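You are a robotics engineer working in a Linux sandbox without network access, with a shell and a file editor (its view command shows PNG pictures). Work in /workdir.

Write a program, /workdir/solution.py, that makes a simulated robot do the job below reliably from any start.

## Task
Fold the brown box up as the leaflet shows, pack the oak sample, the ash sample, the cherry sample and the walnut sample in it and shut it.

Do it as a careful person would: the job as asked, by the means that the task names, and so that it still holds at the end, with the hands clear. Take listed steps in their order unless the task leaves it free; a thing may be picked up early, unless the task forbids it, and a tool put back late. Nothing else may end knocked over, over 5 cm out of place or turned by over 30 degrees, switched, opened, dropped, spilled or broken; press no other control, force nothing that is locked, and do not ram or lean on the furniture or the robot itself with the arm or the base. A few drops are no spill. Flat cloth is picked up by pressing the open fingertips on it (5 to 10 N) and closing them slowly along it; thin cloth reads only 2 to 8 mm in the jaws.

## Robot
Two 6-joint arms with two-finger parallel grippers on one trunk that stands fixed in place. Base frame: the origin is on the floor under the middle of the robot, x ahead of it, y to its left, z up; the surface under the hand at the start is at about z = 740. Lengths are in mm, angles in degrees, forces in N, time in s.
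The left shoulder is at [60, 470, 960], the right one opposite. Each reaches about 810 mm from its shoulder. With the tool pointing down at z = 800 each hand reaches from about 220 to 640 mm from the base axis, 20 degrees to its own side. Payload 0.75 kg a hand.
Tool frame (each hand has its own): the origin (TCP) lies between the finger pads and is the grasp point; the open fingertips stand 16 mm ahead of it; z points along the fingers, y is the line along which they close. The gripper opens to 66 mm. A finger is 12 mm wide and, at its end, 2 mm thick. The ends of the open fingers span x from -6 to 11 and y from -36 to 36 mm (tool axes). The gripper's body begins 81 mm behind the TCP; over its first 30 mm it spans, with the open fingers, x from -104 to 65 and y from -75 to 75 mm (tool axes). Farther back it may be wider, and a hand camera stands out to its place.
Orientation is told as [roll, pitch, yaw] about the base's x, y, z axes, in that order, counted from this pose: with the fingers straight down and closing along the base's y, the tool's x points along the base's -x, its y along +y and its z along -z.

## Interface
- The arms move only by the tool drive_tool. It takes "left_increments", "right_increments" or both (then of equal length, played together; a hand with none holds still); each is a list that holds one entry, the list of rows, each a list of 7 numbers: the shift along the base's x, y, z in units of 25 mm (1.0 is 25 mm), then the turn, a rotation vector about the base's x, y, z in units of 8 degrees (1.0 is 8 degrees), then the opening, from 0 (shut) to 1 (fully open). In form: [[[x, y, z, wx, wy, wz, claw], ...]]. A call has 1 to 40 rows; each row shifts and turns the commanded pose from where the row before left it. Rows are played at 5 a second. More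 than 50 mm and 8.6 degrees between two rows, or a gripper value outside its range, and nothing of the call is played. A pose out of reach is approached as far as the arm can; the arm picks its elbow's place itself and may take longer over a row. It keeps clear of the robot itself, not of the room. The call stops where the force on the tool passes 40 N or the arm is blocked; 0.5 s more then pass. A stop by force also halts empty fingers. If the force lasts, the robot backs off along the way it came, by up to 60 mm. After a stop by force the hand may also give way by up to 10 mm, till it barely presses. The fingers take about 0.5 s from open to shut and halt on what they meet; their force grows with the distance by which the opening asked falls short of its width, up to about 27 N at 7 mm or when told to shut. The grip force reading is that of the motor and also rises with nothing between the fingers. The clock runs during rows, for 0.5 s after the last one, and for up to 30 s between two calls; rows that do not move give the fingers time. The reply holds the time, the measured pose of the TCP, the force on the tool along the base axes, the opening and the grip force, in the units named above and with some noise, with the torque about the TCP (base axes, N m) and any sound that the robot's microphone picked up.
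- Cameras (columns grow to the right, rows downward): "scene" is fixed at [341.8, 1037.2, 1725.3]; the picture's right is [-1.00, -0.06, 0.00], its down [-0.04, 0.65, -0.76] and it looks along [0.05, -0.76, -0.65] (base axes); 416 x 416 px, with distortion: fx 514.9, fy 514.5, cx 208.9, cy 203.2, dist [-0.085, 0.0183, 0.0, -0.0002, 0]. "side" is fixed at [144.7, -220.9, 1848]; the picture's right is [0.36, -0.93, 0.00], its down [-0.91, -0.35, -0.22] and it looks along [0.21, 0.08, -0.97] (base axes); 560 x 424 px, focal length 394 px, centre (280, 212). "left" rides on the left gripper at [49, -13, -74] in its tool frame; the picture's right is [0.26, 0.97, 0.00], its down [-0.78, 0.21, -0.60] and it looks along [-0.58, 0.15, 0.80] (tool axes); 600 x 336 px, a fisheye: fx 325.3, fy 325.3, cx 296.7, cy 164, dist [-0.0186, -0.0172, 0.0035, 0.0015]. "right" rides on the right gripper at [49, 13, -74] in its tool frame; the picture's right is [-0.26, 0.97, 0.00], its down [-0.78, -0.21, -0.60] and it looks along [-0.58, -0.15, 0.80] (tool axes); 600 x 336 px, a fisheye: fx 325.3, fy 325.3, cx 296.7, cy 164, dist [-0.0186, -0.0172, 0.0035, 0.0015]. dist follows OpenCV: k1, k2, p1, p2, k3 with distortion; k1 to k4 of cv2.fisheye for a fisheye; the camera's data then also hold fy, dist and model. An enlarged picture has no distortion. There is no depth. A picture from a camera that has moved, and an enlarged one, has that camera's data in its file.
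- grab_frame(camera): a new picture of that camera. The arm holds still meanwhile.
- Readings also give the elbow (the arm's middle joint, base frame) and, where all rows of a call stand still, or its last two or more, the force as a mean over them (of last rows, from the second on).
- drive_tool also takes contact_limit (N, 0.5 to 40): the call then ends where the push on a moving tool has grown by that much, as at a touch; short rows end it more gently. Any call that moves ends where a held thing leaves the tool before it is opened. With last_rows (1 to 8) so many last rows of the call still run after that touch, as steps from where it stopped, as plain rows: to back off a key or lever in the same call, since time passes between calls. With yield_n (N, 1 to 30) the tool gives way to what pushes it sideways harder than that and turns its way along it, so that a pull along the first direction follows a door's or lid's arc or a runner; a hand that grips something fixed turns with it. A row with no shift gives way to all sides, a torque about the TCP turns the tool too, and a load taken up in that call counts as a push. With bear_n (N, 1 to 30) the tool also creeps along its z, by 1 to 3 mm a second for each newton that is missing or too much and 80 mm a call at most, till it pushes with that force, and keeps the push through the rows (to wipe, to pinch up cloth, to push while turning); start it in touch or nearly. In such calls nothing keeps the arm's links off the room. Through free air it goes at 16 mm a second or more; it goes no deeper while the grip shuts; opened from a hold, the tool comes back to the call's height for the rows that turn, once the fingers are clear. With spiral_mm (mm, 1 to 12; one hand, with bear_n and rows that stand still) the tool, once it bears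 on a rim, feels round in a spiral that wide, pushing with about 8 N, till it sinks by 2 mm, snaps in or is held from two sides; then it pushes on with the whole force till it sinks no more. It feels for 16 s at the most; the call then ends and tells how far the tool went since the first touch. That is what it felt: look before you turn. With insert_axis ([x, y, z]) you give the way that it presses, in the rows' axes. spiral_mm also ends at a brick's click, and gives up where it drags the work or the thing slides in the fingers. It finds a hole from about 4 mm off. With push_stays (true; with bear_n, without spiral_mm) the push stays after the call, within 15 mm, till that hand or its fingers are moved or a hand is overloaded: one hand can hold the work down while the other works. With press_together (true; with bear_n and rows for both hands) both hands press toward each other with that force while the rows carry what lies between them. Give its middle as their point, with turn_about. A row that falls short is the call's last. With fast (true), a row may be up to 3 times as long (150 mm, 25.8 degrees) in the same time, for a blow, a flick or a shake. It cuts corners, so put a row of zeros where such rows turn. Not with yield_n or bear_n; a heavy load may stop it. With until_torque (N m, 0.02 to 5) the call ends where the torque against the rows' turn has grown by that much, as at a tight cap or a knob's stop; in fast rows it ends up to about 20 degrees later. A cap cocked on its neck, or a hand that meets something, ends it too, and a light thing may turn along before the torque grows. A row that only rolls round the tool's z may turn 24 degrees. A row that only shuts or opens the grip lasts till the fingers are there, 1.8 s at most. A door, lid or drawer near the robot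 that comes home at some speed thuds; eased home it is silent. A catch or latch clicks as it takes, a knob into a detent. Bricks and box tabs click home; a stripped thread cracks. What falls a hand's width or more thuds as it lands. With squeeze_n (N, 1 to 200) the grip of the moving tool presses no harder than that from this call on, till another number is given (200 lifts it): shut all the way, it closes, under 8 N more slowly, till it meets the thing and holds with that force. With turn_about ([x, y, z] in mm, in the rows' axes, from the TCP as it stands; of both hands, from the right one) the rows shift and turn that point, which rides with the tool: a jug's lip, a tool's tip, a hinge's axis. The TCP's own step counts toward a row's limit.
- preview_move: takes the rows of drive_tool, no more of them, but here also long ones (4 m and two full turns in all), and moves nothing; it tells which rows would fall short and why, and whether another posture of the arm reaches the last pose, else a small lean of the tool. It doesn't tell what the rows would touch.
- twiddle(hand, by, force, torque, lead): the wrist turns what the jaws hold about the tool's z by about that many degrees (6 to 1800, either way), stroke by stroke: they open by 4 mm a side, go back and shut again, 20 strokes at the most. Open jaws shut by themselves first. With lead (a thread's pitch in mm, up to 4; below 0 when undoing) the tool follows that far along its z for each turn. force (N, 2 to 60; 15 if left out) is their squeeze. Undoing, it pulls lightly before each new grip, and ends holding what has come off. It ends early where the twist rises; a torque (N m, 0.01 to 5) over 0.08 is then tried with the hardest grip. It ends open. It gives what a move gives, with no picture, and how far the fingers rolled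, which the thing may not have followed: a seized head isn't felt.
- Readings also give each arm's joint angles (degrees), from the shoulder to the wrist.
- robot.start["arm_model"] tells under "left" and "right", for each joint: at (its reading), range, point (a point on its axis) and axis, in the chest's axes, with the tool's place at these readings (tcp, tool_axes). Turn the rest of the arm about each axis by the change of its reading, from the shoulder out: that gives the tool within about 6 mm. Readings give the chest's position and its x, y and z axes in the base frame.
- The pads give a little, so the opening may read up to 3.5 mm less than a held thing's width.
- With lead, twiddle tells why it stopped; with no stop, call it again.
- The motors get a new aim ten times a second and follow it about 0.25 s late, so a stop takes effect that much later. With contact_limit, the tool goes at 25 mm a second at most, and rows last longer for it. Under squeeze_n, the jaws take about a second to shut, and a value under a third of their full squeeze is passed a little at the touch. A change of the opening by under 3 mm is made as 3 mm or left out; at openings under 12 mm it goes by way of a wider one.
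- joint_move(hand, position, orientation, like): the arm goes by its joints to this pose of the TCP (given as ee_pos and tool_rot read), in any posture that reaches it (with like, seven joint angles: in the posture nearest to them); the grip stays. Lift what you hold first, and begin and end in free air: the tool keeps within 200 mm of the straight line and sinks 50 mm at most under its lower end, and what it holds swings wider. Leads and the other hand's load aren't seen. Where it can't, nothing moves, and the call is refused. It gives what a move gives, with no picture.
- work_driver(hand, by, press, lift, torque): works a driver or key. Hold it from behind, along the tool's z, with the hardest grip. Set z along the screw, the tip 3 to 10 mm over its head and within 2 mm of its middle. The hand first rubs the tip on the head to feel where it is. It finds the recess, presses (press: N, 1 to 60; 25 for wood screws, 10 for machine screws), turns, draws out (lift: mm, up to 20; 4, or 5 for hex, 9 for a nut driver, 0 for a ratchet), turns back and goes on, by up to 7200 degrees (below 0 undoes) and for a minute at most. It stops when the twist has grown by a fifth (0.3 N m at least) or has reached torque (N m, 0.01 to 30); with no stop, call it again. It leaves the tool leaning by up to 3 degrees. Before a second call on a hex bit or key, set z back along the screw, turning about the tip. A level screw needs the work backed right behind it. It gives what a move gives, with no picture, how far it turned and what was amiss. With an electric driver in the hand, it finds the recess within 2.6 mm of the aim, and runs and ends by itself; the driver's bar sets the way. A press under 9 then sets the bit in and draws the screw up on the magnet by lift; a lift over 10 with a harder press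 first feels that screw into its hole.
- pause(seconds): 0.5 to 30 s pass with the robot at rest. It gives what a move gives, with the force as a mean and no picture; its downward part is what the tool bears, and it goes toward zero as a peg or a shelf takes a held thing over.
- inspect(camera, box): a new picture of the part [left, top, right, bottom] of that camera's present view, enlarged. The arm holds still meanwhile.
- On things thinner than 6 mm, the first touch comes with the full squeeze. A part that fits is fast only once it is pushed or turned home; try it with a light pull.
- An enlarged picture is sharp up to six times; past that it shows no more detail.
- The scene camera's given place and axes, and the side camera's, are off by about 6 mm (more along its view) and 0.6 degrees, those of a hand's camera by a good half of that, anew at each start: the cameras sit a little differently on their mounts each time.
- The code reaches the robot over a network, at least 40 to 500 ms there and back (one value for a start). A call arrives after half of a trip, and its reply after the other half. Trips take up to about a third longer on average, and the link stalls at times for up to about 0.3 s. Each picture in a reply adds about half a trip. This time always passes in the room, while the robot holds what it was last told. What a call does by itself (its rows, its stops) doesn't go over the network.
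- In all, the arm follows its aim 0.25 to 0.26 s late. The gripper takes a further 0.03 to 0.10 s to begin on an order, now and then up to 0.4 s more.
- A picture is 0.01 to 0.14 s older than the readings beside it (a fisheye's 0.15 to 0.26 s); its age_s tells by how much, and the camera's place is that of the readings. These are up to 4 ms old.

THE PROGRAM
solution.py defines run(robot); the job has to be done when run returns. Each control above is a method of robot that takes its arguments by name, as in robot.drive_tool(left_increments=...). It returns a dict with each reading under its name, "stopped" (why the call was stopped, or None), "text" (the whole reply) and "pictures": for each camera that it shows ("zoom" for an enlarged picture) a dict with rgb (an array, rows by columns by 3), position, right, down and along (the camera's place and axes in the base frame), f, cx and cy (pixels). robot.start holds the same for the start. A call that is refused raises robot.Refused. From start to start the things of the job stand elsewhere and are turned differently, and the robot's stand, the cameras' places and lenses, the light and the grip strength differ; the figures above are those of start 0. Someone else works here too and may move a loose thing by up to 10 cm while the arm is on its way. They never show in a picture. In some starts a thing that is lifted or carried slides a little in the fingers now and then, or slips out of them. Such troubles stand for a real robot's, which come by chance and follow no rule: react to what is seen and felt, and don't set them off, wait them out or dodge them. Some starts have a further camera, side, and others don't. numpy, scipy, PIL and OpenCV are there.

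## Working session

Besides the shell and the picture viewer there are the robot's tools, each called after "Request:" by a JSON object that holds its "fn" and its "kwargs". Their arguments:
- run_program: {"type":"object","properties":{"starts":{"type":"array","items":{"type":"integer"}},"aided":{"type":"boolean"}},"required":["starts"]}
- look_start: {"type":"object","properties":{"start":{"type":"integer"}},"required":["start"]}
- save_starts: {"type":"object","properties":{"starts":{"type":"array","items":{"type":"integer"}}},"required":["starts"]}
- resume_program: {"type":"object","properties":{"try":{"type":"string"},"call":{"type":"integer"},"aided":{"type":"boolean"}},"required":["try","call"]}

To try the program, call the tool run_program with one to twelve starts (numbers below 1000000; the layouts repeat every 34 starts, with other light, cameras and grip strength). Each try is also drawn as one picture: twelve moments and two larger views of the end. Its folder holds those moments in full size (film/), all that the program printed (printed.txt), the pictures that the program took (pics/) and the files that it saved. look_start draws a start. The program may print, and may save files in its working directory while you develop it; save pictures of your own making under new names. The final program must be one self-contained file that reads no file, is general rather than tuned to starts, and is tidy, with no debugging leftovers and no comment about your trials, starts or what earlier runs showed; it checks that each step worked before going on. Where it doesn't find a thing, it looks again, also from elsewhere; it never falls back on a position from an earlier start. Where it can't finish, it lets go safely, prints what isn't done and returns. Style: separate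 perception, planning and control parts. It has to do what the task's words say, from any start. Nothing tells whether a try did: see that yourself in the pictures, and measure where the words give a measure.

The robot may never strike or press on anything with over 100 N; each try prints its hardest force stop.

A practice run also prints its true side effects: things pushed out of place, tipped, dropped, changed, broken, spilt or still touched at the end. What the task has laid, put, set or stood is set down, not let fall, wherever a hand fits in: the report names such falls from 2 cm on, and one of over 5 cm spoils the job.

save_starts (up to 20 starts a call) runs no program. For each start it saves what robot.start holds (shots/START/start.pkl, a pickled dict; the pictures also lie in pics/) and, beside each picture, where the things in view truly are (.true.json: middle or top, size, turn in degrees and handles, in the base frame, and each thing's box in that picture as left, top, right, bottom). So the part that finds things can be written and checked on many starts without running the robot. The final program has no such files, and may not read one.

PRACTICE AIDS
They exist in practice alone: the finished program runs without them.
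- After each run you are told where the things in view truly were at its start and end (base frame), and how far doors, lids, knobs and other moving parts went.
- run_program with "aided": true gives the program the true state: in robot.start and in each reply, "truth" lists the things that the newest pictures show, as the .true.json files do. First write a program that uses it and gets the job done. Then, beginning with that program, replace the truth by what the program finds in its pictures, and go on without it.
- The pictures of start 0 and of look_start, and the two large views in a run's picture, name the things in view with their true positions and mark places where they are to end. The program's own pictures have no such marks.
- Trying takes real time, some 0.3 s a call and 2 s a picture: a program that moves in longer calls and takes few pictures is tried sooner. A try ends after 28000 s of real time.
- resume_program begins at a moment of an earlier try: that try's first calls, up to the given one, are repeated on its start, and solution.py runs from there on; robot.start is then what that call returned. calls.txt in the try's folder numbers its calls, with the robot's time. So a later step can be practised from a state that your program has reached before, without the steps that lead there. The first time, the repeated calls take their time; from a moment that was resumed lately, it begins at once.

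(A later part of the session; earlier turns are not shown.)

```bash
cd /workdir && sed -n 1,330p src/60_job.py
```

```text
# ======================================================================================
# The job
# ======================================================================================

class Scout:
    """Moves the cameras about and keeps track of the box and the samples."""

    def __init__(self, rig):
        self.rig, self.survey = rig, rig.survey
        self.cameras = [name for name in ("scene", "side") if name in rig.robot.start["pictures"]]
        self.samples, self.chart, self.fixed = {}, None, None
        self.overviews = 0

    def arm_at(self, point):
        return self.rig.arms["left" if point[1] > 0 else "right"]

    def look_at(self, points, distance, **turns):
        """Each hand takes a picture of the point on its side."""
        goals = {}
        for point in points:
            arm = self.arm_at(point)
            height = clearance(self.survey.box, self.survey.angles, point, point, 30) - 30
            goals[arm] = viewing(point, facing(arm.hand, point, **turns), distance + height)
        self.rig.travel(goals)
        return [self.rig.look(arm.hand) for arm in goals]

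    def overview(self):
        """Pictures of both ends of the table, from other places each time, and from the fixed cameras."""
        views, aside = [], (0, 60, -60)[self.overviews % 3]
        self.overviews += 1
        for x, y, lean in ((540, 330 + aside, 0), (400, 480 - aside / 2, -15)):
            views += self.look_at([vec(x, y, TABLE_Z), vec(x, -y, TABLE_Z)], 330, lean=lean)
        return views + [self.rig.look(name) for name in self.cameras]

    def ends(self):
        """Points near the two ends of the box, one for each hand to look at."""
        ends = sorted(self.survey.box @ [(0, 220, 0), (0, -110, 0)], key=lambda point: -point[1])
        return [np.clip(ends[0], (340, 150, 0), (400, 300, 1e3)), np.clip(ends[1], (340, -300, 0), (400, -150, 1e3))]

    def explore(self):
        """Finds the blank and the samples, and learns from the blank how far the arms' readings are off."""
        self.survey.forget()
        views = [self.rig.look(name) for name in (*self.cameras, *self.rig.arms)]
        self.survey.unsettle(25, 5, find_blank(views))
        misfits = sum(not self.survey.absorb(view) for view in views)
        for distance, lean, tilt, spin in ((300, -15, 0, 0), (260, 0, -20, -75), (260, 0, 20, 75), (280, -25, -25, 0)):
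            for view in self.look_at(self.ends(), distance, lean=lean, tilt=tilt, spin=spin):
                misfits += self.survey.missing(view) > ASKEW or not self.survey.absorb(view)
                views.append(view)
        if misfits > 2:
            raise Trouble("the pictures of the blank do not agree")
        chart = Chart(views + self.overview(), self.survey)
        blocks = chart.blocks()
        if len(blocks) < 4:
            raise Trouble("not all samples are to be seen")
        self.chart, self.samples = chart, chart.named(blocks[:4])
        movable = chart.covered(work_zone(self.survey.box, self.survey.box)[:-1] + self.outlines())
        bare = cv2.morphologyEx(np.uint8(chart.bare), cv2.MORPH_CLOSE, np.ones((5, 5))) > 0
        self.fixed = ~bare & (chart.room(movable) > 20)

    def outlines(self, but=None):
        return [pose @ SAMPLE_CORNERS for name, pose in self.samples.items() if name != but]

    def sight(self, views):
        """The box's rough pose: the one last known, unless these pictures show the table in its place."""
        if max(self.survey.missing(view) for view in views) < ASKEW:
            return self.survey.box
        return self.survey.seek(views + [self.rig.look("scene")])

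    def see_box(self, arm):
        """Measures the box's place anew, from where the hand is. Gives the picture."""
        view = self.rig.look(arm.hand)
        if distance(self.sight([view]), self.survey.box) > 25:
            raise Trouble("the box has moved")
        self.survey.unsettle(3, 1)
        self.survey.absorb(view)
        return view

    def find_box(self):
        """Measures the box's place with both hands, also where it has moved far."""
        for lean in (-10, -22):
            views = self.look_at(self.ends(), 280, lean=lean)
            self.survey.unsettle(10, 3, self.sight(views))
            if sum(self.survey.absorb(view) for view in views):
                return
        raise Trouble("the box is not to be seen")

    def search(self):
        """Looks all over the table for the samples that are not packed yet."""
        blocks = Chart(self.overview(), self.survey).blocks(0.55)
        gaps = [[np.linalg.norm(block.p - pose.p) for block in blocks] for pose in self.samples.values()]
        names = list(self.samples)
        for i, j in zip(*linear_sum_assignment(np.square(gaps))):
            self.samples[names[i]] = blocks[j]

    def see_sample(self, name):
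        """Hovers over a sample and measures its pose. Gives the arm that did."""
        for _ in range(4):
            guess = self.samples[name]
            arm = self.arm_at(guess.p)
            self.rig.travel({arm: sample_view(arm.hand, guess)})
            view = self.rig.look(arm.hand)
            others = [pose for other, pose in self.samples.items() if other != name]
            blocks = [block for block in Chart([view], self.survey).blocks(0.5)
                      if all(np.linalg.norm(block.p - other.p) > 35 for other in others)]
            block = min(blocks, key=lambda block: np.linalg.norm(block.p - guess.p), default=None)
            pose = block and np.linalg.norm(block.p - guess.p) < 160 and fit_sample(view, self.survey.camera(view), block)
            if not pose:
                self.search()
                continue
            self.samples[name] = pose
            if np.linalg.norm(pose.p - guess.p) < 25 and abs(wrap(2 * (pose.yaw - guess.yaw))) < 50:
                return arm
        raise Trouble(f"the {name} sample is not to be seen")


class Packer:
    """Handles the samples."""

    def __init__(self, rig, scout):
        self.rig, self.scout, self.survey = rig, scout, rig.survey
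        self.slots = [vec(x, y, CARD) for x in (31, -31) for y in (46, -32)]

    def slide(self, arm, name):
        """Slides a sample to where the hand can take it."""
        rig, scout, box = self.rig, self.scout, self.survey.box
        blocked = scout.fixed | scout.chart.covered(scout.outlines(name) + work_zone(box, box)[:-1])
        aims = slide_into_reach(scout.chart, arm.hand, scout.samples[name], blocked)
        rig.travel({arm: aims[0].copy(push=(0, 0, 0), shift=15 * Z)}, 60)
        rig.move(arm, aims[0].copy(push=aims[0].push * Z))
        rig.play({arm: aims}, rest=2)
        rig.lift(arm, 40)
        scout.samples[name] = scout.samples[name].shifted(aims[-1].tool.p - aims[0].tool.p)

    def reach_for(self, name):
        """Hovers over a sample, having slid it into reach if need be. Gives the arm and its grip."""
        for _ in range(4):
            arm = self.scout.see_sample(name)
            aim = gripping_aim(arm.hand, self.scout.samples[name])
            if aim:
                return arm, aim
            self.slide(arm, name)
        raise Trouble(f"the {name} sample does not come into reach")

    def take(self, name):
        """Grips a sample. Gives the arm."""
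        rig = self.rig
        for _ in range(4):
            arm, aim = self.reach_for(name)
            rig.travel({arm: aim.copy(shift=80 * Z)}, 80)
            rig.move(arm, aim.copy(shift=24 * Z), speed=1.5)
            rig.settle(arm)
            rig.move(arm, aim)
            if arm.astray < 8:
                rig.grip(arm, 0, squeeze_n=200)
                if arm.loaded:
                    return arm
                rig.grip(arm, OPENING)
            rig.lift(arm, 40)
        raise Trouble(f"the {name} sample cannot be gripped")

    def set_down(self, arm, aim):
        rig = self.rig
        rig.settle(arm, carrying=True)
        rig.move(arm, aim.copy(opening=0, shift=4 * Z), aim.copy(opening=0, push=-5 * Z), speed=0.7, carrying=True)
        if arm.astray > 12:
            raise Trouble("something is in the sample's way")
        rig.grip(arm, 56)
        rig.lift(arm, 55)

    def put(self, arm, name, place):
        """Sets the held sample down on the table."""
        aim = gripping_aim(arm.hand, place, 0)
        self.rig.travel({arm: aim.copy(shift=30 * Z)}, 38, carrying=True)
        self.set_down(arm, aim)
        self.scout.samples[name] = place

    def shift(self, name, carry):
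        """Takes a sample and has it carried somewhere. If that fails, the sample goes back to where it was."""
        for _ in range(4):
            arm = self.take(name)
            try:
                self.rig.move(arm, arm.aim.copy(shift=30 * Z), carrying=True, rest=0)
                return carry(arm, name)
            except Slipped:
                self.scout.samples[name] = on_table(*arm.tool.p[:2], Pose(R=arm.tool.R).yaw)
                self.rig.grip(arm, OPENING)
            except Trouble:
                if arm.loaded:
                    self.put(arm, name, self.scout.samples[name])
                raise
        raise Trouble(f"the {name} sample keeps slipping")

    def make_room(self):
        """Brings all samples within reach and out of the blank's way."""
        scout, chart, box = self.scout, self.scout.chart, self.survey.box
        zone = chart.covered(work_zone(box, working_place(box)))

        def park(arm, name):
            taken = scout.fixed | zone | chart.covered(scout.outlines(name))
            self.put(arm, name, parking_place(chart, arm.hand, scout.samples[name], taken))

        for name in scout.samples:
            if not gripping_aim(scout.arm_at(scout.samples[name].p).hand, scout.samples[name]):
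                self.reach_for(name)
            if chart.room(zone)[chart.covered([scout.samples[name] @ SAMPLE_CORNERS])].min() < 28:
                self.shift(name, park)

    def stow(self, arm, name):
        """Carries the held sample into the box and sets it down on the free place nearest to that arm's end."""
        rig, box = self.rig, self.survey.box
        end = np.sign((box.inverse() @ SHOULDER[arm.hand])[1])
        slot = max(self.slots, key=lambda slot: end * slot[1])
        aim = fingertip(slot + 8 * Z, leaning(upright(end * Y), end * Y, GRIP_LEAN), 0).placed(box)
        height = clearance(box, self.survey.angles, arm.tool.p, box @ slot, 85)
        entry = [aim.copy(shift=box.R @ vec(0, 170, height - 11))] if end > 0 else []
        entry.append(aim.copy(shift=70 * Z))
        rig.travel({arm: entry[0]}, 80, carrying=True)
        rig.move(arm, *entry[1:], aim.copy(shift=28 * Z), carrying=True)
        rig.look(arm.hand)
        self.set_down(arm, aim)
        self.slots = [other for other in self.slots if other is not slot]
        del self.scout.samples[name]
        rig.move(arm, *[aim.copy(opening=OPENING) for aim in reversed(entry)], speed=1.5)
        rig.look(arm.hand)
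        rig.travel({arm: standing_by(arm.hand)})

    def pack(self, name):
        if name in self.scout.samples:
            self.shift(name, self.stow)


class Folder:
    """Folds the box. The fore hand works at its front, the aft hand at its lid; one holds while the other folds."""

    def __init__(self, rig, scout):
        self.rig, self.scout, self.survey = rig, scout, rig.survey
        self.angles, self.laid_out = self.survey.angles, False

    @property
    def aft(self):
        return self.scout.arm_at(self.survey.box.R[:, 1])

    @property
    def fore(self):
        return self.scout.arm_at(-self.survey.box.R[:, 1])

    def move(self, arm, *aims, **options):
        """Like the rig's, with the aims in the box's frame."""
        self.rig.move(arm, *[aim.placed(self.survey.box) for aim in aims], **options)

    def travel(self, arm, aim):
        self.rig.travel({arm: aim.placed(self.survey.box)})

    def withdraw(self, arm, *by):
        free = arm.aim.copy(push=(0, 0, 0))
        self.rig.move(arm, free, free.copy(shift=self.survey.box.R @ by), speed=1.5, rest=0)

    def hold(self, arm, spot, toward, lean, press):
        """Presses the box down on the table, unless the hand does so already."""
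        aim = pressing(spot, toward, lean, 0, press)
        if arm.pushing and distance(arm.aim.tool, aim.placed(self.survey.box).tool) < 20:
            return
        self.rig.travel({other: standing_by(other.hand) for other in self.rig.arms.values() if other.pushing and other is not arm})
        self.travel(arm, pressing(spot, toward, lean, 22))
        self.move(arm, pressing(spot, toward, lean, 3))
        self.rig.settle(arm)
        self.move(arm, aim)

    def hold_floor(self):
        self.hold(self.aft, vec(0, 72, 0), Y, 42, 20)

    def hold_roll(self):
        self.hold(self.fore, vec(0, -88, WALL), -Y, 45, 15)

    def confirm(self, name, seen, least):
        """A crease has to keep at least this angle once it is let go."""
        if seen < least:
            self.angles[name] = seen
            raise Trouble(f"the {name} stays at only {seen} degrees")

    def drag(self, frames):
        """Drags the box through these frames with a fingertip of each hand."""
        rig = self.rig
        ways = {self.fore: dragging_aims(self.fore.hand, frames, (-30,) if self.angles else (-80, -50)),
                self.aft: dragging_aims(self.aft.hand, frames, (270, 230, 200))}
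        rig.travel({arm: aims[0].copy(push=(0, 0, 0), shift=12 * Z) for arm, aims in ways.items()})
        rig.play({arm: straight(arm.aim, [aims[0].copy(push=aims[0].push * Z)]) for arm, aims in ways.items()})
        rig.play(ways, rest=2)
        rig.play({arm: straight(arm.aim, [arm.aim.copy(push=(0, 0, 0), shift=up * Z) for up in (0, 15)]) for arm in ways})

    def tow(self, frames):
        """Takes the box through these frames by its locked front."""
        rig, arm, grip = self.rig, self.fore, pinching_aim(30, 0, 0)
        self.travel(arm, grip.copy(opening=40, shift=45 * Z))
        self.move(arm, grip.copy(opening=40), grip, squeeze_n=200)
        rig.play({arm: [grip.placed(frame) for frame in frames]}, rest=2)
        rig.grip(arm, 40)
        rig.lift(arm, 45)

    def lay_out(self, slack=0):
        """Brings the box to the working place, aiming beyond that as far as it has been seen to lag."""
        way, gain = np.inf, 1.0
        for tries in range(slack, slack + 8):
            self.scout.find_box()
            box = self.survey.box
            place = working_place(box)
            if np.linalg.norm(box.p - place.p) < 8 + tries and abs(wrap(box.yaw - place.yaw)) < 2.5 + tries / 4:
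                self.laid_out = True
                return
            way, before = distance(box, place), way
            gain = min(gain / max(1 - way / before, 0.3), 1 + 50 / way)
            frames = [between(box, place, gain * t) for t in (0, *eased(2.1 + gain * way / 13))]
            (self.tow if self.angles.get("front", 0) > 80 else self.drag)(frames)
            self.survey.unsettle(10, 3, place)
        raise Trouble("the box does not come to its place")

    def nip(self, arm, fold, top):
        """Gets a flat panel off the table: pinches it between its crease and its edge and rolls the hand."""
        rig, level = self.rig, -3.5
        self.travel(arm, fold.nip(level, fold.span, lift=40, out=7))
        for _ in range(4):
            self.scout.see_box(arm)
            self.move(arm, fold.nip(level, fold.span, lift=4, out=7))
            rig.settle(arm)
            self.move(arm, fold.nip(level, fold.span, out=7, press=6),
                      fold.nip(level, fold.span, out=-1, press=6, inward=6), speed=0.6)
            self.move(arm, fold.nip(level, fold.span, press=22, inward=5), rest=0)
```

```bash
cd /workdir && sed -n 330,650p src/60_job.py; cat exp/lib2.py exp/mk2.py
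```

```text
            self.move(arm, fold.nip(level, fold.span, press=22, inward=5), rest=0)
            self.move(arm, fold.nip(level, fold.span, press=22, inward=5).copy(opening=fold.width - 10), rest=0, squeeze_n=10)
            for rolls, speed in (((level, 3), 0.2), (np.linspace(3, top, 6), 0.8)):
                width = max(arm.width + 2, fold.width)
                self.move(arm, *[fold.nip(roll, width, press=22, inward=5).copy(opening=fold.width - 10) for roll in rolls],
                          speed=speed, rest=2)
            held = arm.width > fold.width - 4
            self.move(arm, fold.nip(top, OPENING, press=6), fold.nip(top / 2, OPENING, press=6),
                      fold.nip(0, OPENING, press=3), fold.nip(0, OPENING, lift=2), rest=0)
            if held:
                return
            self.move(arm, fold.nip(0, OPENING, lift=40, out=7))
        raise Trouble(f"the {fold.name} does not come off the table")

    def sweep(self, arm, fold, top, dwell):
        """Gets a fingertip under a nipped panel and folds it well over, so that it keeps part of the angle."""
        self.move(arm, fold.foot(6), fold.foot(6, 5), fold.foot(-2, 5, 6), speed=0.6)
        self.move(arm, *[fold.behind(angle) for angle in np.linspace(12, top - 18, 16)])
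        arm.anchor()
        last = fold.behind(top).placed(self.survey.box)
        for shorts in ((18, 15, 12, 9, 6), (4,), (2,), (0,)):
            self.move(arm, *[fold.behind(top - short) for short in shorts], speed=0.5)
            if (arm.tool.p - last.tool.p) @ unit(last.push) > 2.5:
                break
        self.rig.play({arm: [arm.aim]}, rest=5 * dwell)
        back = 0.6 * top - 12
        self.move(arm, *[fold.behind(angle, effort=max(0, angle - back - 15) / (top - back))
                         for angle in np.linspace(top, back, 8)], speed=1.3)
        self.rig.lift(arm, 55)

    def fold_up(self, arm, fold, nip, top, dwell, stays):
        """Folds a panel so that it stays at about an angle; twice, if it springs back too far."""
        for _ in range(2):
            if self.angles.get(fold.name, 0) < 25:
                self.nip(arm, fold, nip)
            else:
                self.travel(arm, fold.foot(6).copy(shift=70 * Z))
            self.angles[fold.name] = stays
            self.sweep(arm, fold, top, dwell)
            self.withdraw(arm, *(15 * Z - 65 * fold.outward))
            self.angles[fold.name] = seen = self.survey.crease_angle(self.scout.see_box(arm), fold.name)
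            if seen >= stays - 5:
                return
        self.confirm(fold.name, seen, stays - 12)

    def fold_ear(self, arm, name, side, end, top):
        self.travel(arm, ear_aim(side, end, -55).copy(shift=55 * Z))
        self.scout.see_box(arm)
        self.move(arm, *[ear_aim(side, end, angle) for angle in np.linspace(-55, top, 14)], speed=0.8, rest=20)
        self.move(arm, *[ear_aim(side, end, angle, 0) for angle in np.linspace(top, 50, 6)],
                  ear_aim(side, end, 50, 0).copy(shift=50 * Z), speed=1.2)
        self.angles[name] = 0.59 * top
        self.confirm(name, self.survey.ear_angle(self.rig.look(arm.hand), name), 62)

    def raise_side(self, side):
        self.hold_floor()
        self.fold_up(self.fore, side_fold(side, -55), 27, 146, 5, 86)
        self.angles.update({end + TAG[side]: -12 for end in ("front ear", "back ear")})

    def fold_front_ear(self, side):
        self.hold_floor()
        self.fold_ear(self.fore, "front ear" + TAG[side], side, -1, 143 if side > 0 else 136)

    def right_sides(self):
        """Folding the ears has made the sides lean out again."""
        arm = self.fore
        self.hold_floor()
        for fold in (side_fold(-1, -20), side_fold(1, -20)):
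            self.travel(arm, fold.behind(66, effort=0).copy(shift=30 * Z))
            self.move(arm, fold.behind(66, effort=0), fold.behind(80, effort=0), fold.behind(93, effort=0.5), speed=0.7, rest=3)
            self.move(arm, fold.behind(70, effort=0), fold.behind(70, effort=0).copy(shift=35 * Z))
            self.confirm(fold.name, self.survey.crease_angle(self.rig.look(arm.hand), fold.name), 72)

    def curl_front(self):
        """Lifts the inner wall and bends the top's outer crease well over, while the front wall stays low."""
        rig, arm = self.rig, self.fore
        self.hold_floor()
        scoop = [fingertip(vec(0, y, z), at_front(35), OPENING, -Y, push)
                 for y, z, push in ((-204, 6, 0 * Z), (-204, 0, -3 * Z), (-191, 0, 3 * (Y - Z)))]
        if self.angles.get("top", 0) < 20:
            self.nip(arm, Fold("inner wall", vec(0, -148.5, 0), -Y, 48.1, 170, at_front(0), 12), 30)
        else:
            self.travel(arm, scoop[0].copy(shift=70 * Z))
        self.move(arm, *scoop, speed=0.6)
        self.move(arm, scooping_aim(5, 9, 8, 1), scooping_aim(20, 12, 10, 1.5), scooping_aim(36, 13, 10, 1.5), speed=0.6)
        self.move(arm, scooping_aim(22, 8, 6), scooping_aim(12, 4, 4), scooping_aim(10, 4, 4, gap=22))
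        rig.lift(arm, 45)
        behind = leading_aim(14, 5, 5, 20, gap=12)
        self.move(arm, behind.copy(shift=45 * Z), behind, squeeze_n=200)
        rig.settle(arm)
        self.move(arm, leading_aim(14, 5, 5, 20, (1, 0)), leading_aim(25, 10, 9, 20, (2.5, 0)),
                  leading_aim(33, 18, 15, 20, (3, -1.5)), leading_aim(36, 30, 20, 30, (2.5, -1.5)), speed=0.5)
        self.move(arm, leading_aim(39, 44, 21, 40, (2, -1.5)), leading_aim(43, 56, 21, 50, (1.5, -2)), speed=0.5)
        self.move(arm, curling_aim(30, 58, 26, 4), curling_aim(18, 70, 26, 4), speed=0.5)
        self.move(arm, curling_aim(17, 88, 24, 4), speed=0.4)
        self.move(arm, curling_aim(15, 100, 22, 4), speed=0.4, rest=5)
        self.move(arm, curling_aim(15, 75, 16, 1), curling_aim(15, 58, 12, 0, gap=8), speed=0.6)
        rig.lift(arm, 75)
        self.angles.update(front=13, top=60, inner=12)
        self.confirm("top", self.survey.crease_angle(rig.look(arm.hand), "top"), 45)

    def pinch_roll(self):
        """Squeezes the inner wall against the front wall, rocking the hand so that the tabs find their slots."""
        rig, arm = self.rig, self.fore
        for _ in range(3):
            self.move(arm, pinching_aim(11, 24, -7), speed=0.7, rest=0, squeeze_n=200)
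            self.move(arm, pinching_aim(11, 0, -7), rest=2)
            self.move(arm, pinching_aim(12, 0, 9), speed=0.5, rest=2)
            if arm.width < 11:
                break
        self.move(arm, pinching_aim(12, 0, 8, 15), pinching_aim(11, 0, -7, 19), speed=0.5, rest=4)
        self.move(arm, pinching_aim(11, 0, -7), pinching_aim(11, 18, -7), speed=0.7)
        rig.grip(arm, 35)
        rig.lift(arm, 60)

    def roll_front(self):
        """Raises the front wall and rolls the inner wall over the ears, into the box."""
        rig, arm, low = self.rig, self.fore, self.angles["front"]
        self.hold_floor()
        first = raising_aim(low, 0, gap=14)
        self.travel(arm, first.copy(shift=vec(0, -25, 80)))
        self.move(arm, first.copy(shift=vec(0, -12, 18)), first.copy(shift=3 * Z))
        rig.settle(arm)
        for angles in ((13, 22, 32, 42), (52, 62), (70, 78), (86,)):
            self.move(arm, *[raising_aim(max(angle, low)) for angle in angles], speed=0.5)
        for way in ((56, 14, 0, 9, 43), (60, 15, 1), (75, 20, 5), (72, 36, 7), (70, 50, 7), (70, 65, 6), (72, 80, 4), (74, 95, 3)):
            self.move(arm, folding_aim(*way), speed=0.5)
        rig.clicks = 0
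        self.pinch_roll()
        self.travel(arm, viewing(vec(0, -110, 30), at_front(0), 210))
        self.angles.update(self.survey.fitting([rig.look(arm.hand)], FRONT_SHAPES)[0])
        self.confirm("front", self.angles["front"], 80)

    def lock_front(self):
        """Presses the roll down until both tabs have clicked into their slots."""
        rig, arm = self.rig, self.fore
        self.hold_floor()
        above = fingertip(vec(0, -86.5, 62), upright(-Y), OPENING)
        for _ in range(3):
            self.travel(arm, above)
            rig.settle(arm)
            for press in (8, 16, 24):
                self.move(arm, above.copy(shift=-9 * Z, push=-press * Z), rest=2)
            rig.lift(arm, 40)
            if rig.clicks >= 2:
                self.angles.update({name + tag: 89.5 for name in ("side", "front ear") for tag in "+-"})
                return
            self.travel(arm, pinching_aim(70, 30, -7))
            self.pinch_roll()
        raise Trouble("the tabs do not click into their slots")

    def crease_lid(self, fold, top, dwell, stays):
        """Folds a wing or the flap, while the lid still lies on the table."""
        self.hold(self.fore, vec(0, 150, 0), -Y, 45, 20)
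        self.fold_up(self.aft, fold, 24, top, dwell, stays)

    def fold_back_ear(self, side):
        self.hold_roll()
        self.fold_ear(self.aft, "back ear" + TAG[side], side, 1, 143)

    def swing(self, top, flip):
        """Gets two fingertips behind the raised lid and swings it up with the back wall."""
        start, bent = max(self.gape - 16, 6.5), self.angles.get("lid", 0)
        self.travel(self.aft, swinging_aim(start, flip, bent).copy(shift=45 * opening_out(min(start + 8, 90))))
        self.move(self.aft, *[swinging_aim(angle, flip, bent) for angle in np.linspace(start, max(start, 62), 8)], speed=1.2)
        self.move(self.aft, *[swinging_aim(angle, flip, bent) for angle in np.linspace(max(start, 62), top, 14)])

    @property
    def gape(self):
        """How far the lid has come up from the table and over the box."""
        return self.angles.get("back", 0) + self.angles.get("lid", 0)

    def see_lid(self):
        """Measures the lid's angle and the box's place, with both hands off it."""
        self.rig.travel({self.aft: standing_by(self.aft.hand)})
        self.travel(self.fore, viewing(vec(0, 0, 0), upright(-Y), 300))
        views = [self.rig.look(name) for name in (self.fore.hand, *self.scout.cameras)]
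        shapes = self.survey.fitting(views, LID_SHAPES)
        self.angles.update(shapes[len(shapes) // 2])
        self.scout.see_box(self.fore)

    def lift_lid(self):
        """Lifts the lid by its flap, far enough for it to stay off the table."""
        rig, arm = self.rig, self.aft
        self.travel(arm, lifting_aim(0, 40, 70))
        self.scout.see_box(arm)
        self.move(arm, lifting_aim(0, 40))
        rig.settle(arm)
        rig.grip(arm, 0, squeeze_n=200)
        self.move(arm, *[lifting_aim(angle, 0) for angle in np.linspace(0, 54, 8)], rest=15)
        self.move(arm, *[lifting_aim(angle, 0) for angle in np.linspace(54, 22, 5)], speed=1.3, rest=0)
        self.move(arm, lifting_aim(22, 50), lifting_aim(22, 50, 45))
        self.angles["back"] = 18
        self.confirm("back", self.survey.crease_angle(rig.look(arm.hand), "back", 40), 12)

    def raise_back(self):
        """Folds the back wall up against the ears, with the lid. Let go, they lean back half way."""
        rig, arm = self.rig, self.aft
        rig.travel({arm: lifting_aim(self.gape, 40, 70).placed(self.survey.box)})
        self.hold(self.fore, vec(0, -45, 0), -Y, 10, 14)
        if self.gape < 12:
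            self.lift_lid()
        self.swing(100, 1)
        rig.robot.pause(seconds=5)
        self.move(arm, *[swinging_aim(angle).copy(push=(0, 0, 0)) for angle in np.linspace(100, 25, 12)],
                  swinging_aim(25).copy(push=(0, 0, 0), shift=45 * opening_out(33)), speed=1.4)
        self.angles["back"] = 35
        self.withdraw(arm, 0, 70, 40)
        self.see_lid()
        self.confirm("back", self.angles["back"], 24)
        rig.travel({self.fore: standing_by(self.fore.hand)})

    def lower_lid(self):
        """Swings the lid over the box until its wings are inside, and keeps it there."""
        bent = self.angles["lid"]
        middle = float(np.clip(95 + bent, 134, 149))
        if self.gape < 140:
            self.hold_roll()
        self.swing(middle, -1)
        self.withdraw(self.fore, 0, -80, 60)
        self.move(self.aft, *[swinging_aim(angle, -1, bent) for angle in np.linspace(middle, 155, 5)], speed=0.7)
        self.angles.update(back=88, lid=67)
        if self.aft.astray > 9:
            raise Trouble("the lid's wings do not go in")

    def tuck_flap(self):
        """Takes the lid over, tucks its flap in behind the front wall and presses it home against a backstop."""
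        rig, aft, fore = self.rig, self.aft, self.fore
        self.travel(fore, tucking_aim(25, 50, gap=25).copy(shift=vec(0, -70, 20)))
        self.move(fore, tucking_aim(25, 50, gap=25), tucking_aim(25, 50, gap=8))
        rig.settle(fore)
        self.move(fore, tucking_aim(25, 50), tucking_aim(22, 56), speed=0.7)
        if fore.astray > 12:
            raise Trouble("the fingers miss the flap")
        self.withdraw(aft, 0, 60, 10)
        self.move(aft, backstop_aim(112, 75), backstop_aim(108, 8), backstop_aim(95, 6), speed=1.3)
        rig.settle(aft)
        self.move(aft, backstop_aim(95, 0, 3), backstop_aim(95, 0, 14), speed=0.7)
        box = self.survey.box
        self.survey.unsettle(0, 0, box.shifted(box.R @ Y * ((box.inverse() @ (aft.tool @ aft.aim.at))[1] - 94.5)))
        self.move(fore, tucking_aim(21, 66), tucking_aim(19.5, 78), tucking_aim(19, 90), speed=0.6)
        rig.look(fore.hand)
        fore.anchor()
        self.move(fore, tucking_aim(18, 103), speed=0.6)
        self.move(fore, tucking_aim(13, 101, 26), speed=0.5)
        self.move(fore, tucking_aim(8, 95, 17), speed=0.5)
        self.move(fore, tucking_aim(6, 45, 12), tucking_aim(0, 0, 9).copy(push=-4 * Z), speed=0.6, rest=25)
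        self.move(fore, tucking_aim(0, 0, 9, gap=5), tucking_aim(0, 0, 9, gap=70))
        self.move(aft, backstop_aim(95, 0), backstop_aim(110, 10), backstop_aim(130, 120), speed=1.5)

    def shut(self):
        self.see_lid()
        self.lower_lid()
        self.tuck_flap()
        self.see_lid()
        if self.gape < 172:
            raise Trouble("the lid does not stay shut")


class Job:
    """The steps in their order, and what is done when one of them fails."""

    def __init__(self, robot):
        self.rig = Rig(robot)
        self.scout = Scout(self.rig)
        self.folder, self.packer = Folder(self.rig, self.scout), Packer(self.rig, self.scout)

    def steps(self):
        folder, sides = self.folder, {"far": 1, "near": -1}
        return [("finding the box and the samples", self.scout.explore),
                ("making room", self.packer.make_room),
                ("laying the blank out", folder.lay_out),
                *[(f"raising the {word} side", partial(folder.raise_side, side)) for word, side in sides.items()],
                *[(f"folding the {word} front ear", partial(folder.fold_front_ear, side)) for word, side in sides.items()],
                ("righting the sides", folder.right_sides),
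                ("curling the inner wall", folder.curl_front),
                ("rolling the front wall over", folder.roll_front),
                ("locking its tabs", folder.lock_front),
                *[(f"folding the {word} wing", partial(folder.crease_lid, wing_fold(side), 172, 4, 99))
                  for word, side in sides.items()],
                ("folding the flap", partial(folder.crease_lid, flap_fold(), 108, 0, 56)),
                *[(f"folding the {word} back ear", partial(folder.fold_back_ear, side)) for word, side in sides.items()],
                ("raising the back wall", folder.raise_back),
                *[(f"packing the {name} sample", partial(self.packer.pack, name)) for name in ("oak", "ash", "cherry", "walnut")],
                ("shutting the box", folder.shut)]

    def recover(self):
        """Finds the box anew, and brings it back if it has left the working place."""
        self.rig.travel({arm: standing_by(hand) for hand, arm in self.rig.arms.items()})
        if self.folder.laid_out:
            self.folder.lay_out(slack=16)
        elif self.scout.chart:
            self.scout.find_box()

    def attempt(self, what, step):
        """Tries a step up to three times. Tells whether it came off."""
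        for again in (False, True, True):
            try:
                if again:
                    self.recover()
                step()
                return True
            except Trouble as trouble:
                print(f"While {what}: {trouble}.")
                self.rig.let_go()
        return False


def run(robot):
    job = Job(robot)
    steps = job.steps()
    for index, (what, step) in enumerate(steps):
        if not job.attempt(what, step):
            print("Not done: " + ", ".join(what for what, _ in steps[index:]) + ".")
            return
    print("The box is folded, packed and shut.")

import builtins, signal, pickle, base64, traceback, sys, zlib, time
np.set_printoptions(precision=1, suppress=True, linewidth=200)
def _dog(*a): raise SystemExit('watchdog')
signal.signal(signal.SIGALRM,_dog); signal.alarm(3000)
def print(*a):
    with open('out.txt','a') as f: builtins.print(*a,file=f)
def _tag():
    f=sys._getframe(2); names=[]
    while f:
        n=f.f_code.co_name
        if n not in ('move','travel','play','_logged','<listcomp>','<dictcomp>','run','<module>','shift','look_at') and 'self' in f.f_locals and type(f.f_locals['self']).__name__ in ('Rig','Folder','Packer','Scout','Job'): names.append(n)
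        f=f.f_back
    return '<'.join(names[:2])
def angles(r,mirror=False):
    T=r.get('truth',[])
    return ' '.join(f"{''.join(w[0] for w in t['name'].split()[2:])}={t['now']:.0f}" for t in T if 'now' in t and abs(t['now'])>1)
def boxerr(rig,r):
    for t in r.get('truth',[]):
        if t['name']=='brown box':
            B=rig.survey.box; d=B.R.T@(np.array(t['centre'])-B.p); return f"B({d[0]:.0f},{d[1]:.0f},{wrap(t['yaw']-B.yaw):.0f}{'/t%s'%t['tilt'] if t.get('tilt') else ''})"
    return ''
def samples(r): return ' '.join(f"{t['name'][:3]}{[int(x) for x in t['centre']]}{t['yaw']:.0f}/{t.get('tilt')}" for t in r.get('truth',[]) if t['name'].endswith('sample') and 'goal' not in t['name'])
def _i(v): return '['+' '.join(f'{x:.0f}' for x in v)+']'
def st(rig,tag,*arms):
    B=rig.survey.box.inverse(); s=f"{rig.reply['clock']:.0f} {tag}"
    for a in arms: s+=f" {a.hand[0].upper()}{_i(B@(a.tool@a.aim.at))} e{_i(B.R@(a.tool@a.aim.at-a.aim.tool@a.aim.at))} F{_i(B.R@a.force)} w{a.width:.0f}"
    print(s,angles(rig.reply),boxerr(rig,rig.reply),' '.join(l[:80] for l in rig.reply.get('text','').split('\n') if 'heard' in l.lower() or 'short' in l.lower()),samples(rig.reply) if any(k in tag for k in ('stow','take','slide','set_down','park')) else '')
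_play,_drive,_look,_absorb=Rig.play,Rig.drive,Rig.look,Survey.absorb
def _logged(self,ways,*a,**k):
    try: _play(self,ways,*a,**k)
    finally: st(self,_tag(),*ways)
def _drove(self,rows,**k):
    _drive(self,rows,**k)
    with open('log.pkl','ab') as f: pickle.dump(({h:dict(order=a.order,goal=a.goal,heading=a.heading,joints=a.joints,push=a.aim.push,at=a.aim.at,moved=a in rows) for h,a in self.arms.items()},{a:v for a,v in self.reply.items() if a!='pictures'},self.survey.state),f)
    if self.reply['stopped'] or 'out of reach' in self.reply['text']: print('STOP',self.reply['stopped'],[l[:200] for l in self.reply['text'].split('\n') if 'reach' in l])
def _looked(self,camera):
    r=self.robot.grab_frame(camera=camera); v=View(r['pictures'][camera],camera,self.arms[camera].joints if camera in self.arms else None)
    with open('looks.pkl','ab') as f: pickle.dump(dict(tag=_tag(),name=camera,joints=v.joints,clock=self.reply['clock'],state=self.survey.state.copy(),spread=self.survey.spread.copy(),angles=dict(self.survey.angles),truth=r.get('truth'),position=v.pose.p),f)
    global _last; _last=(self,r)
    return v
_last=None
def _absorbed(self,view,*a,**k):
    self.quality=(0,0,0,0); before=self.state[36:].copy(); ok=_absorb(self,view,*a,**k)
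    print('  see',view.name,ok,np.array(self.quality),self.state[36:],self.state[36:]-before,boxerr(*_last) if _last else ''); return ok
_anchor=Arm.anchor
def _anchored(self,*a):
    before=self.order.copy(); _anchor(self,*a)
    with open('anchors.pkl','ab') as f: pickle.dump(dict(hand=self.hand,before=before,after=self.order,heading=self.heading,joints=self.joints,push=self.aim.push,force=self.force,tag=_tag(),by=sys._getframe(1).f_code.co_name),f)
Arm.anchor=_anchored
Rig.play,Rig.drive,Rig.look,Survey.absorb=_logged,_drove,_looked,_absorbed
def _wrap(cls,name,fmt):
    f=getattr(cls,name)
    def g(self,*a,**k):
        r=f(self,*a,**k); print('  '+name,fmt(self,r,*a),'|',angles(_last[1]) if _last and name!='missing' else ''); return r
    setattr(cls,name,g)
_wrap(Survey,'missing',lambda s,r,v:f'{v.name} {r:.3f}')
_wrap(Survey,'seek',lambda s,r,v:f'{_i(r.p[:2])} {r.yaw:.0f} was {s.state[36:]}')
_wrap(Survey,'ear_angle',lambda s,r,v,n:f'{n} {r}')
_wrap(Survey,'fitting',lambda s,r,v,sh:f"{[{k:round(x) for k,x in q.items()} for q in (r[0],r[-1])]}"+(f' margin {s.scores[0]-s.scores[1:].max():.0f}' if sh is FRONT_SHAPES else ''))
def dump(job,index):
    rig,scout,packer=job.rig,job.scout,job.packer; c=scout.chart
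    s=dict(index=index,survey=rig.survey.__dict__,samples={n:(p.p,p.R) for n,p in scout.samples.items()},scout={k:v for k,v in scout.__dict__.items() if k not in ('rig','survey','samples','chart')},bare=c and c.bare,
        packer={k:v for k,v in packer.__dict__.items() if k not in ('rig','survey','scout')},laid_out=job.folder.laid_out,clicks=rig.clicks,
        arms={h:dict(order=a.order,goal=a.goal,heading=a.heading,opening=a.opening,aim=(a.aim.tool.p,a.aim.tool.R,a.aim.opening,a.aim.push,a.aim.at)) for h,a in rig.arms.items()})
    rig.reply=rig.robot.pause(seconds=0.5)
    builtins.print('CMD',index,rig.reply['clock'],base64.b64encode(zlib.compress(pickle.dumps(s))).decode(),file=open('state.txt','a'))
def run(robot):
    t0=time.time(); first=0
    if STATE: robot.start=dict(robot.pause(seconds=0.5),pictures={})
    job=Job(robot); rig,scout,packer=job.rig,job.scout,job.packer
    if STATE:
        s=pickle.loads(zlib.decompress(base64.b64decode(STATE[min(STATE,key=lambda t:abs(t+0.8-robot.start['clock']))]))); rig.survey.__dict__.update(s['survey']); first=s['index']
        job.folder.angles=rig.survey.angles; job.folder.laid_out=s['laid_out']; rig.clicks=s['clicks']
        for h,a in rig.arms.items():
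            d=s['arms'][h]; p,R,*rest=d.pop('aim'); a.__dict__.update(d); a.aim=Aim(Pose(p,R),*rest)
        scout.__dict__.update(s['scout']); packer.__dict__.update(s['packer']); scout.samples={n:Pose(*v) for n,v in s['samples'].items()}
        scout.chart=Chart([],rig.survey); scout.chart.bare=s['bare']
    if 'hook' in globals(): hook(job)
    for index,(what,step) in enumerate(job.steps()):
        if not first<=index<=LAST: continue
        if index>first: dump(job,index)
        print(f'== {index} {what} real {time.time()-t0:.0f}',samples(rig.reply))
        try: ok=job.attempt(what,step)
        except Exception as e: ok=False; print(traceback.format_exc())
        if not ok: print('FAILED',index,what); break
        if index==0: print('offsets',scout.cameras,rig.survey.state[:6],rig.survey.state[12:18],{n:_i(p.p[:2]) for n,p in scout.samples.items()})
    r=robot.grab_frame(camera='scene')
    print(f"END real {time.time()-t0:.0f} clock {rig.reply['clock']:.0f}",angles(r),samples(r))
"""mk2.py [last] [RUN START[,START] INDEX]: dev build; with RUN: to be resumed before step INDEX"""
import sys,glob,os
state={}; last=int(sys.argv[1]) if len(sys.argv)>1 else 99
if len(sys.argv)>2:
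  for st in sys.argv[3].split(','):
    d=glob.glob(f'/workdir/runs/{int(sys.argv[2]):03d}_start{st}')[0]
    L=[l for l in open(d+'/state.txt') if l.split()[1]==sys.argv[4]][-1].split()
    t=float(L[2]); state[t]=L[3]
    calls=[l.split() for l in open(d+'/calls.txt')]
    c=min((c for c in calls if c[0].isdigit()),key=lambda c:abs(float(c[1])-t+0.1))
    print('resume',d.split('/')[-1],c[:2],t)
open('/workdir/solution.py','w').write(''.join(open(f).read() for f in sorted(glob.glob('/workdir/src/*.py')))+f'STATE={state!r}\nLAST={last}\n'+open('/workdir/exp/lib2.py').read()+(open(os.environ['EXTRA']).read() if 'EXTRA' in os.environ else ''))
```

```bash
cd /workdir && python3 exp/mk2.py && python3 -c "import ast;ast.parse(open('solution.py').read())" && cat sum.sh log.sh
```

```text
# sum.sh RUN: step summary of all starts of a run
date +%H:%M; for d in /workdir/runs/$(printf %03d $1)_*; do echo "$(basename $d): $(grep -c . $d/out.txt) lines; last step: $(grep '^==' $d/out.txt | tail -1 | cut -c1-50)"; grep "FAILED\|^END\|^STOP\|^While\|seek\|Error" $d/out.txt | cut -c1-250; done
# log.sh RUN START FROM TO [exclude]
awk -v a=$3 -v b=$4 '/^== /{s=$2} s>=a&&s<=b' /workdir/runs/$(printf %03d $1)_start$2/out.txt | grep -v "${5:-^xxx}" | sed 's/\b[lr]s=\(89\|90\)//g; s/\b[lr]fe=\(89\|90\)//g; s/\b[lr]be=-\?[0-3]\b//g; s/  */ /g; s/\[ /[/g' | cut -c1-${W:-170}
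```

Request:
{"fn": "run_program", "kwargs": {"starts": [357,732,1154,1731,2447,3071,4440,6827,10565,26433,102053,306021], "aided": true}}

```text
start 357: the program ran to its end; ended at 971 s after 455 calls; force stops 0; side effects: none; picture: runs/059_start357/film.png
truly, at the start (base frame, mm): brown box middle [338.0, -18.0, 741.0], turned 167.0 degrees; oak sample middle [486.0, 413.0, 750.0], turned 109.0 degrees; brown box inside top [337.0, -19.0, 743.0], turned 167.0 degrees; ash sample middle [461.0, -334.0, 750.0], turned -145.0 degrees; cherry sample middle [246.0, 212.0, 750.0], turned 1.0 degrees; walnut sample middle [447.0, -457.0, 750.0], turned 121.0 degrees; brown box back wall middle [312.0, -132.0, 741.0], turned to -0.0 degrees (shut 90.0, open 0.0); brown box left back ear middle [421.0, -156.0, 741.0], turned to 0.0 degrees (shut 90.0, open 0.0); brown box lid middle [287.0, -240.0, 741.0], turned to 0.0 degrees (shut 90.0, open 0.0); brown box right back ear middle [203.0, -106.0, 741.0], turned to 0.0 degrees (shut 90.0, open 0.0); brown box wall top middle [370.0, 124.0, 741.0], turned to -0.0 degrees (shut 90.0, open 0.0); brown box inner wall middle [376.0, 151.0, 741.0], turned to 0.0 degrees (shut 90.0, open 0.0); brown box front wall middle [363.0, 96.0, 741.0], turned to -0.0 degrees (shut 90.0, open 0.0); brown box left lid wing middle [386.0, -266.0, 741.0], turned to 0.0 degrees (shut 90.0, open 0.0); brown box right front ear middle [255.0, 122.0, 741.0], turned to -0.0 degrees (shut 90.0, open 0.0); brown box left side middle [447.0, -42.0, 741.0], turned to 0.0 degrees (shut 90.0, open 0.0)
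truly, at the end (base frame, mm): brown box middle [393.0, 68.0, 741.0], turned 180.0 degrees; brown box wall top middle [394.0, 156.0, 792.0], turned to 87.4 degrees (shut 90.0, open 0.0); brown box lid flap middle [393.0, 148.0, 770.0], turned to 87.1 degrees (shut 90.0, open 0.0); brown box inner wall middle [393.0, 152.0, 767.0], turned to 91.8 degrees (shut 90.0, open 0.0); brown box front wall middle [394.0, 159.0, 767.0], turned to 89.4 degrees (shut 90.0, open 0.0); brown box lid middle [393.0, 61.0, 791.0], turned to 92.6 degrees (shut 90.0, open 0.0); brown box left lid wing middle [471.0, 64.0, 772.0], turned to 101.8 degrees (shut 90.0, open 0.0); brown box left side middle [480.0, 67.0, 767.0], turned to 89.3 degrees (shut 90.0, open 0.0); brown box right side middle [307.0, 68.0, 767.0], turned to 89.3 degrees (shut 90.0, open 0.0); brown box back wall middle [393.0, -25.0, 767.0], turned to 87.7 degrees (shut 90.0, open 0.0); leaflet middle [725.0, -31.0, 873.0], turned -98.0 degrees
truly, parts that move: brown box back wall turns from 90 (shut) to 0 (open) degrees: -0 at the start, -0.3 to 90.5 on the way, 87.7 at the end; brown box left back ear turns from 90 (shut) to 0 (open) degrees: 0 at the start, -28 to 152.5 on the way, 89.4 at the end; brown box lid turns from 90 (shut) to 0 (open) degrees: 0 at the start, -0.9 to 92.6 on the way, 92.6 at the end; brown box right back ear turns from 90 (shut) to 0 (open) degrees: 0 at the start, -24 to 152.1 on the way, 89.4 at the end; brown box wall top turns from 90 (shut) to 0 (open) degrees: -0 at the start, -0 to 98.2 on the way, 87.4 at the end; brown box inner wall turns from 90 (shut) to 0 (open) degrees: 0 at the start, 0 to 109.7 on the way, 91.8 at the end; brown box front wall turns from 90 (shut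) to 0 (open) degrees: -0 at the start, -0.2 to 90.5 on the way, 89.4 at the end; brown box left lid wing turns from 90 (shut) to 0 (open) degrees: 0 at the start, 0 to 172 on the way, 101.8 at the end

start 732: the program ran to its end; ended at 1001 s after 416 calls; force stops 0; side effects: none; picture: runs/059_start732/film.png
truly, at the start (base frame, mm): brown box middle [425.0, 43.0, 741.0], turned -176.0 degrees; oak sample middle [490.0, 362.0, 750.0], turned -153.0 degrees; brown box inside top [425.0, 41.0, 743.0], turned -176.0 degrees; ash sample middle [432.0, -440.0, 750.0], turned -91.0 degrees; cherry sample middle [378.0, 518.0, 750.0], turned 39.0 degrees; walnut sample middle [648.0, -359.0, 750.0], turned -98.0 degrees; brown box wall top middle [414.0, 187.0, 741.0], turned to -0.0 degrees (shut 90.0, open 0.0); brown box inner wall middle [411.0, 215.0, 741.0], turned to 0.0 degrees (shut 90.0, open 0.0); brown box front wall middle [416.0, 159.0, 741.0], turned to -0.0 degrees (shut 90.0, open 0.0); brown box right front ear middle [305.0, 151.0, 741.0], turned to -0.0 degrees (shut 90.0, open 0.0); brown box left front ear middle [527.0, 168.0, 741.0], turned to -0.0 degrees (shut 90.0, open 0.0); brown box right side middle [313.0, 34.0, 741.0], turned to 0.0 degrees (shut 90.0, open 0.0); brown box right back ear middle [322.0, -82.0, 741.0], turned to 0.0 degrees (shut 90.0, open 0.0); brown box back wall middle [434.0, -74.0, 741.0], turned to -0.0 degrees (shut 90.0, open 0.0); brown box right lid wing middle [341.0, -196.0, 741.0], turned to 0.0 degrees (shut 90.0, open 0.0); brown box left side middle [536.0, 51.0, 741.0], turned to 0.0 degrees (shut 90.0, open 0.0)
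truly, at the end (base frame, mm): brown box middle [398.0, 61.0, 741.0], turned -178.0 degrees; brown box wall top middle [396.0, 150.0, 792.0], turned to 83.6 degrees (shut 90.0, open 0.0); brown box lid flap middle [396.0, 141.0, 770.0], turned to 87.0 degrees (shut 90.0, open 0.0); brown box inner wall middle [396.0, 146.0, 768.0], turned to 95.5 degrees (shut 90.0, open 0.0); brown box front wall middle [395.0, 153.0, 767.0], turned to 89.5 degrees (shut 90.0, open 0.0); brown box lid middle [399.0, 54.0, 791.0], turned to 92.7 degrees (shut 90.0, open 0.0); brown box left lid wing middle [477.0, 60.0, 772.0], turned to 102.0 degrees (shut 90.0, open 0.0); brown box right lid wing middle [320.0, 55.0, 772.0], turned to 99.2 degrees (shut 90.0, open 0.0); brown box left side middle [485.0, 64.0, 767.0], turned to 89.3 degrees (shut 90.0, open 0.0); brown box right side middle [312.0, 58.0, 767.0], turned to 89.3 degrees (shut 90.0, open 0.0); brown box back wall middle [402.0, -31.0, 767.0], turned to 87.5 degrees (shut 90.0, open 0.0); leaflet middle [739.0, 118.0, 873.0], turned -99.0 degrees
truly, parts that move: brown box wall top turns from 90 (shut) to 0 (open) degrees: -0 at the start, -0 to 102 on the way, 83.6 at the end; brown box inner wall turns from 90 (shut) to 0 (open) degrees: 0 at the start, 0 to 110.7 on the way, 95.5 at the end; brown box front wall turns from 90 (shut) to 0 (open) degrees: -0 at the start, -0.2 to 90.5 on the way, 89.5 at the end; brown box right front ear turns from 90 (shut) to 0 (open) degrees: -0 at the start, -24.2 to 140.8 on the way, 89.6 at the end; brown box left front ear turns from 90 (shut) to 0 (open) degrees: -0 at the start, -36.8 to 149.6 on the way, 89.6 at the end; brown box right side turns from 90 (shut) to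 0 (open) degrees: 0 at the start, 0 to 144.9 on the way, 89.3 at the end; brown box right back ear turns from 90 (shut) to 0 (open) degrees: 0 at the start, -24.2 to 151.9 on the way, 89.6 at the end; brown box back wall turns from 90 (shut) to 0 (open) degrees: -0 at the start, -0.2 to 90.5 on the way, 87.5 at the end

start 1154: the program ran to its end; ended at 1071 s after 445 calls; force stops 0; side effects: none; picture: runs/059_start1154/film.png
truly, at the start (base frame, mm): brown box middle [440.0, 14.0, 741.0], turned -170.0 degrees; oak sample middle [307.0, 247.0, 750.0], turned -8.0 degrees; brown box inside top [441.0, 12.0, 743.0], turned -170.0 degrees; ash sample middle [484.0, -466.0, 750.0], turned 29.0 degrees; cherry sample middle [496.0, 326.0, 750.0], turned -113.0 degrees; walnut sample middle [311.0, -475.0, 750.0], turned -152.0 degrees; brown box right lid wing middle [382.0, -232.0, 741.0], turned to 0.0 degrees (shut 90.0, open 0.0); brown box right back ear middle [351.0, -121.0, 741.0], turned to 0.0 degrees (shut 90.0, open 0.0); brown box lid middle [481.0, -211.0, 741.0], turned to 0.0 degrees (shut 90.0, open 0.0); brown box back wall middle [461.0, -101.0, 741.0], turned to -0.0 degrees (shut 90.0, open 0.0); brown box lid flap middle [500.0, -316.0, 741.0], turned to 0.0 degrees (shut 90.0, open 0.0); brown box right side middle [330.0, -6.0, 741.0], turned to 0.0 degrees (shut 90.0, open 0.0); brown box left lid wing middle [582.0, -196.0, 741.0], turned to 0.0 degrees (shut 90.0, open 0.0); brown box right front ear middle [310.0, 109.0, 741.0], turned to -0.0 degrees (shut 90.0, open 0.0); brown box left back ear middle [571.0, -81.0, 741.0], turned to 0.0 degrees (shut 90.0, open 0.0); brown box front wall middle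 [419.0, 129.0, 741.0], turned to -0.0 degrees (shut 90.0, open 0.0)
truly, at the end (base frame, mm): brown box middle [393.0, 66.0, 741.0], turned -178.0 degrees; brown box wall top middle [390.0, 154.0, 792.0], turned to 85.4 degrees (shut 90.0, open 0.0); brown box lid flap middle [390.0, 146.0, 769.0], turned to 86.8 degrees (shut 90.0, open 0.0); brown box inner wall middle [390.0, 150.0, 767.0], turned to 93.7 degrees (shut 90.0, open 0.0); brown box front wall middle [389.0, 158.0, 767.0], turned to 89.4 degrees (shut 90.0, open 0.0); brown box lid middle [393.0, 59.0, 791.0], turned to 92.9 degrees (shut 90.0, open 0.0); brown box left lid wing middle [471.0, 65.0, 772.0], turned to 102.0 degrees (shut 90.0, open 0.0); brown box right lid wing middle [313.0, 59.0, 771.0], turned to 96.0 degrees (shut 90.0, open 0.0); brown box left side middle [479.0, 69.0, 767.0], turned to 89.3 degrees (shut 90.0, open 0.0); brown box right side middle [306.0, 63.0, 767.0], turned to 89.3 degrees (shut 90.0, open 0.0); brown box back wall middle [396.0, -27.0, 767.0], turned to 87.6 degrees (shut 90.0, open 0.0)
truly, parts that move: brown box right lid wing turns from 90 (shut) to 0 (open) degrees: 0 at the start, 0 to 163.3 on the way, 96 at the end; brown box right back ear turns from 90 (shut) to 0 (open) degrees: 0 at the start, -25.5 to 154.3 on the way, 89.5 at the end; brown box lid turns from 90 (shut) to 0 (open) degrees: 0 at the start, -1.7 to 92.9 on the way, 92.9 at the end; brown box back wall turns from 90 (shut) to 0 (open) degrees: -0 at the start, -0.3 to 90.5 on the way, 87.6 at the end; brown box lid flap turns from 90 (shut) to 0 (open) degrees: 0 at the start, 0 to 107.4 on the way, 86.8 at the end; brown box right side turns from 90 (shut) to 0 (open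) degrees: 0 at the start, 0 to 145.4 on the way, 89.3 at the end; brown box left lid wing turns from 90 (shut) to 0 (open) degrees: 0 at the start, 0 to 172 on the way, 102 at the end; brown box right front ear turns from 90 (shut) to 0 (open) degrees: -0 at the start, -25.5 to 139.2 on the way, 89.6 at the end

start 1731: the program ran to its end; ended at 1015 s after 523 calls; force stops 0; side effects: none; picture: runs/059_start1731/film.png
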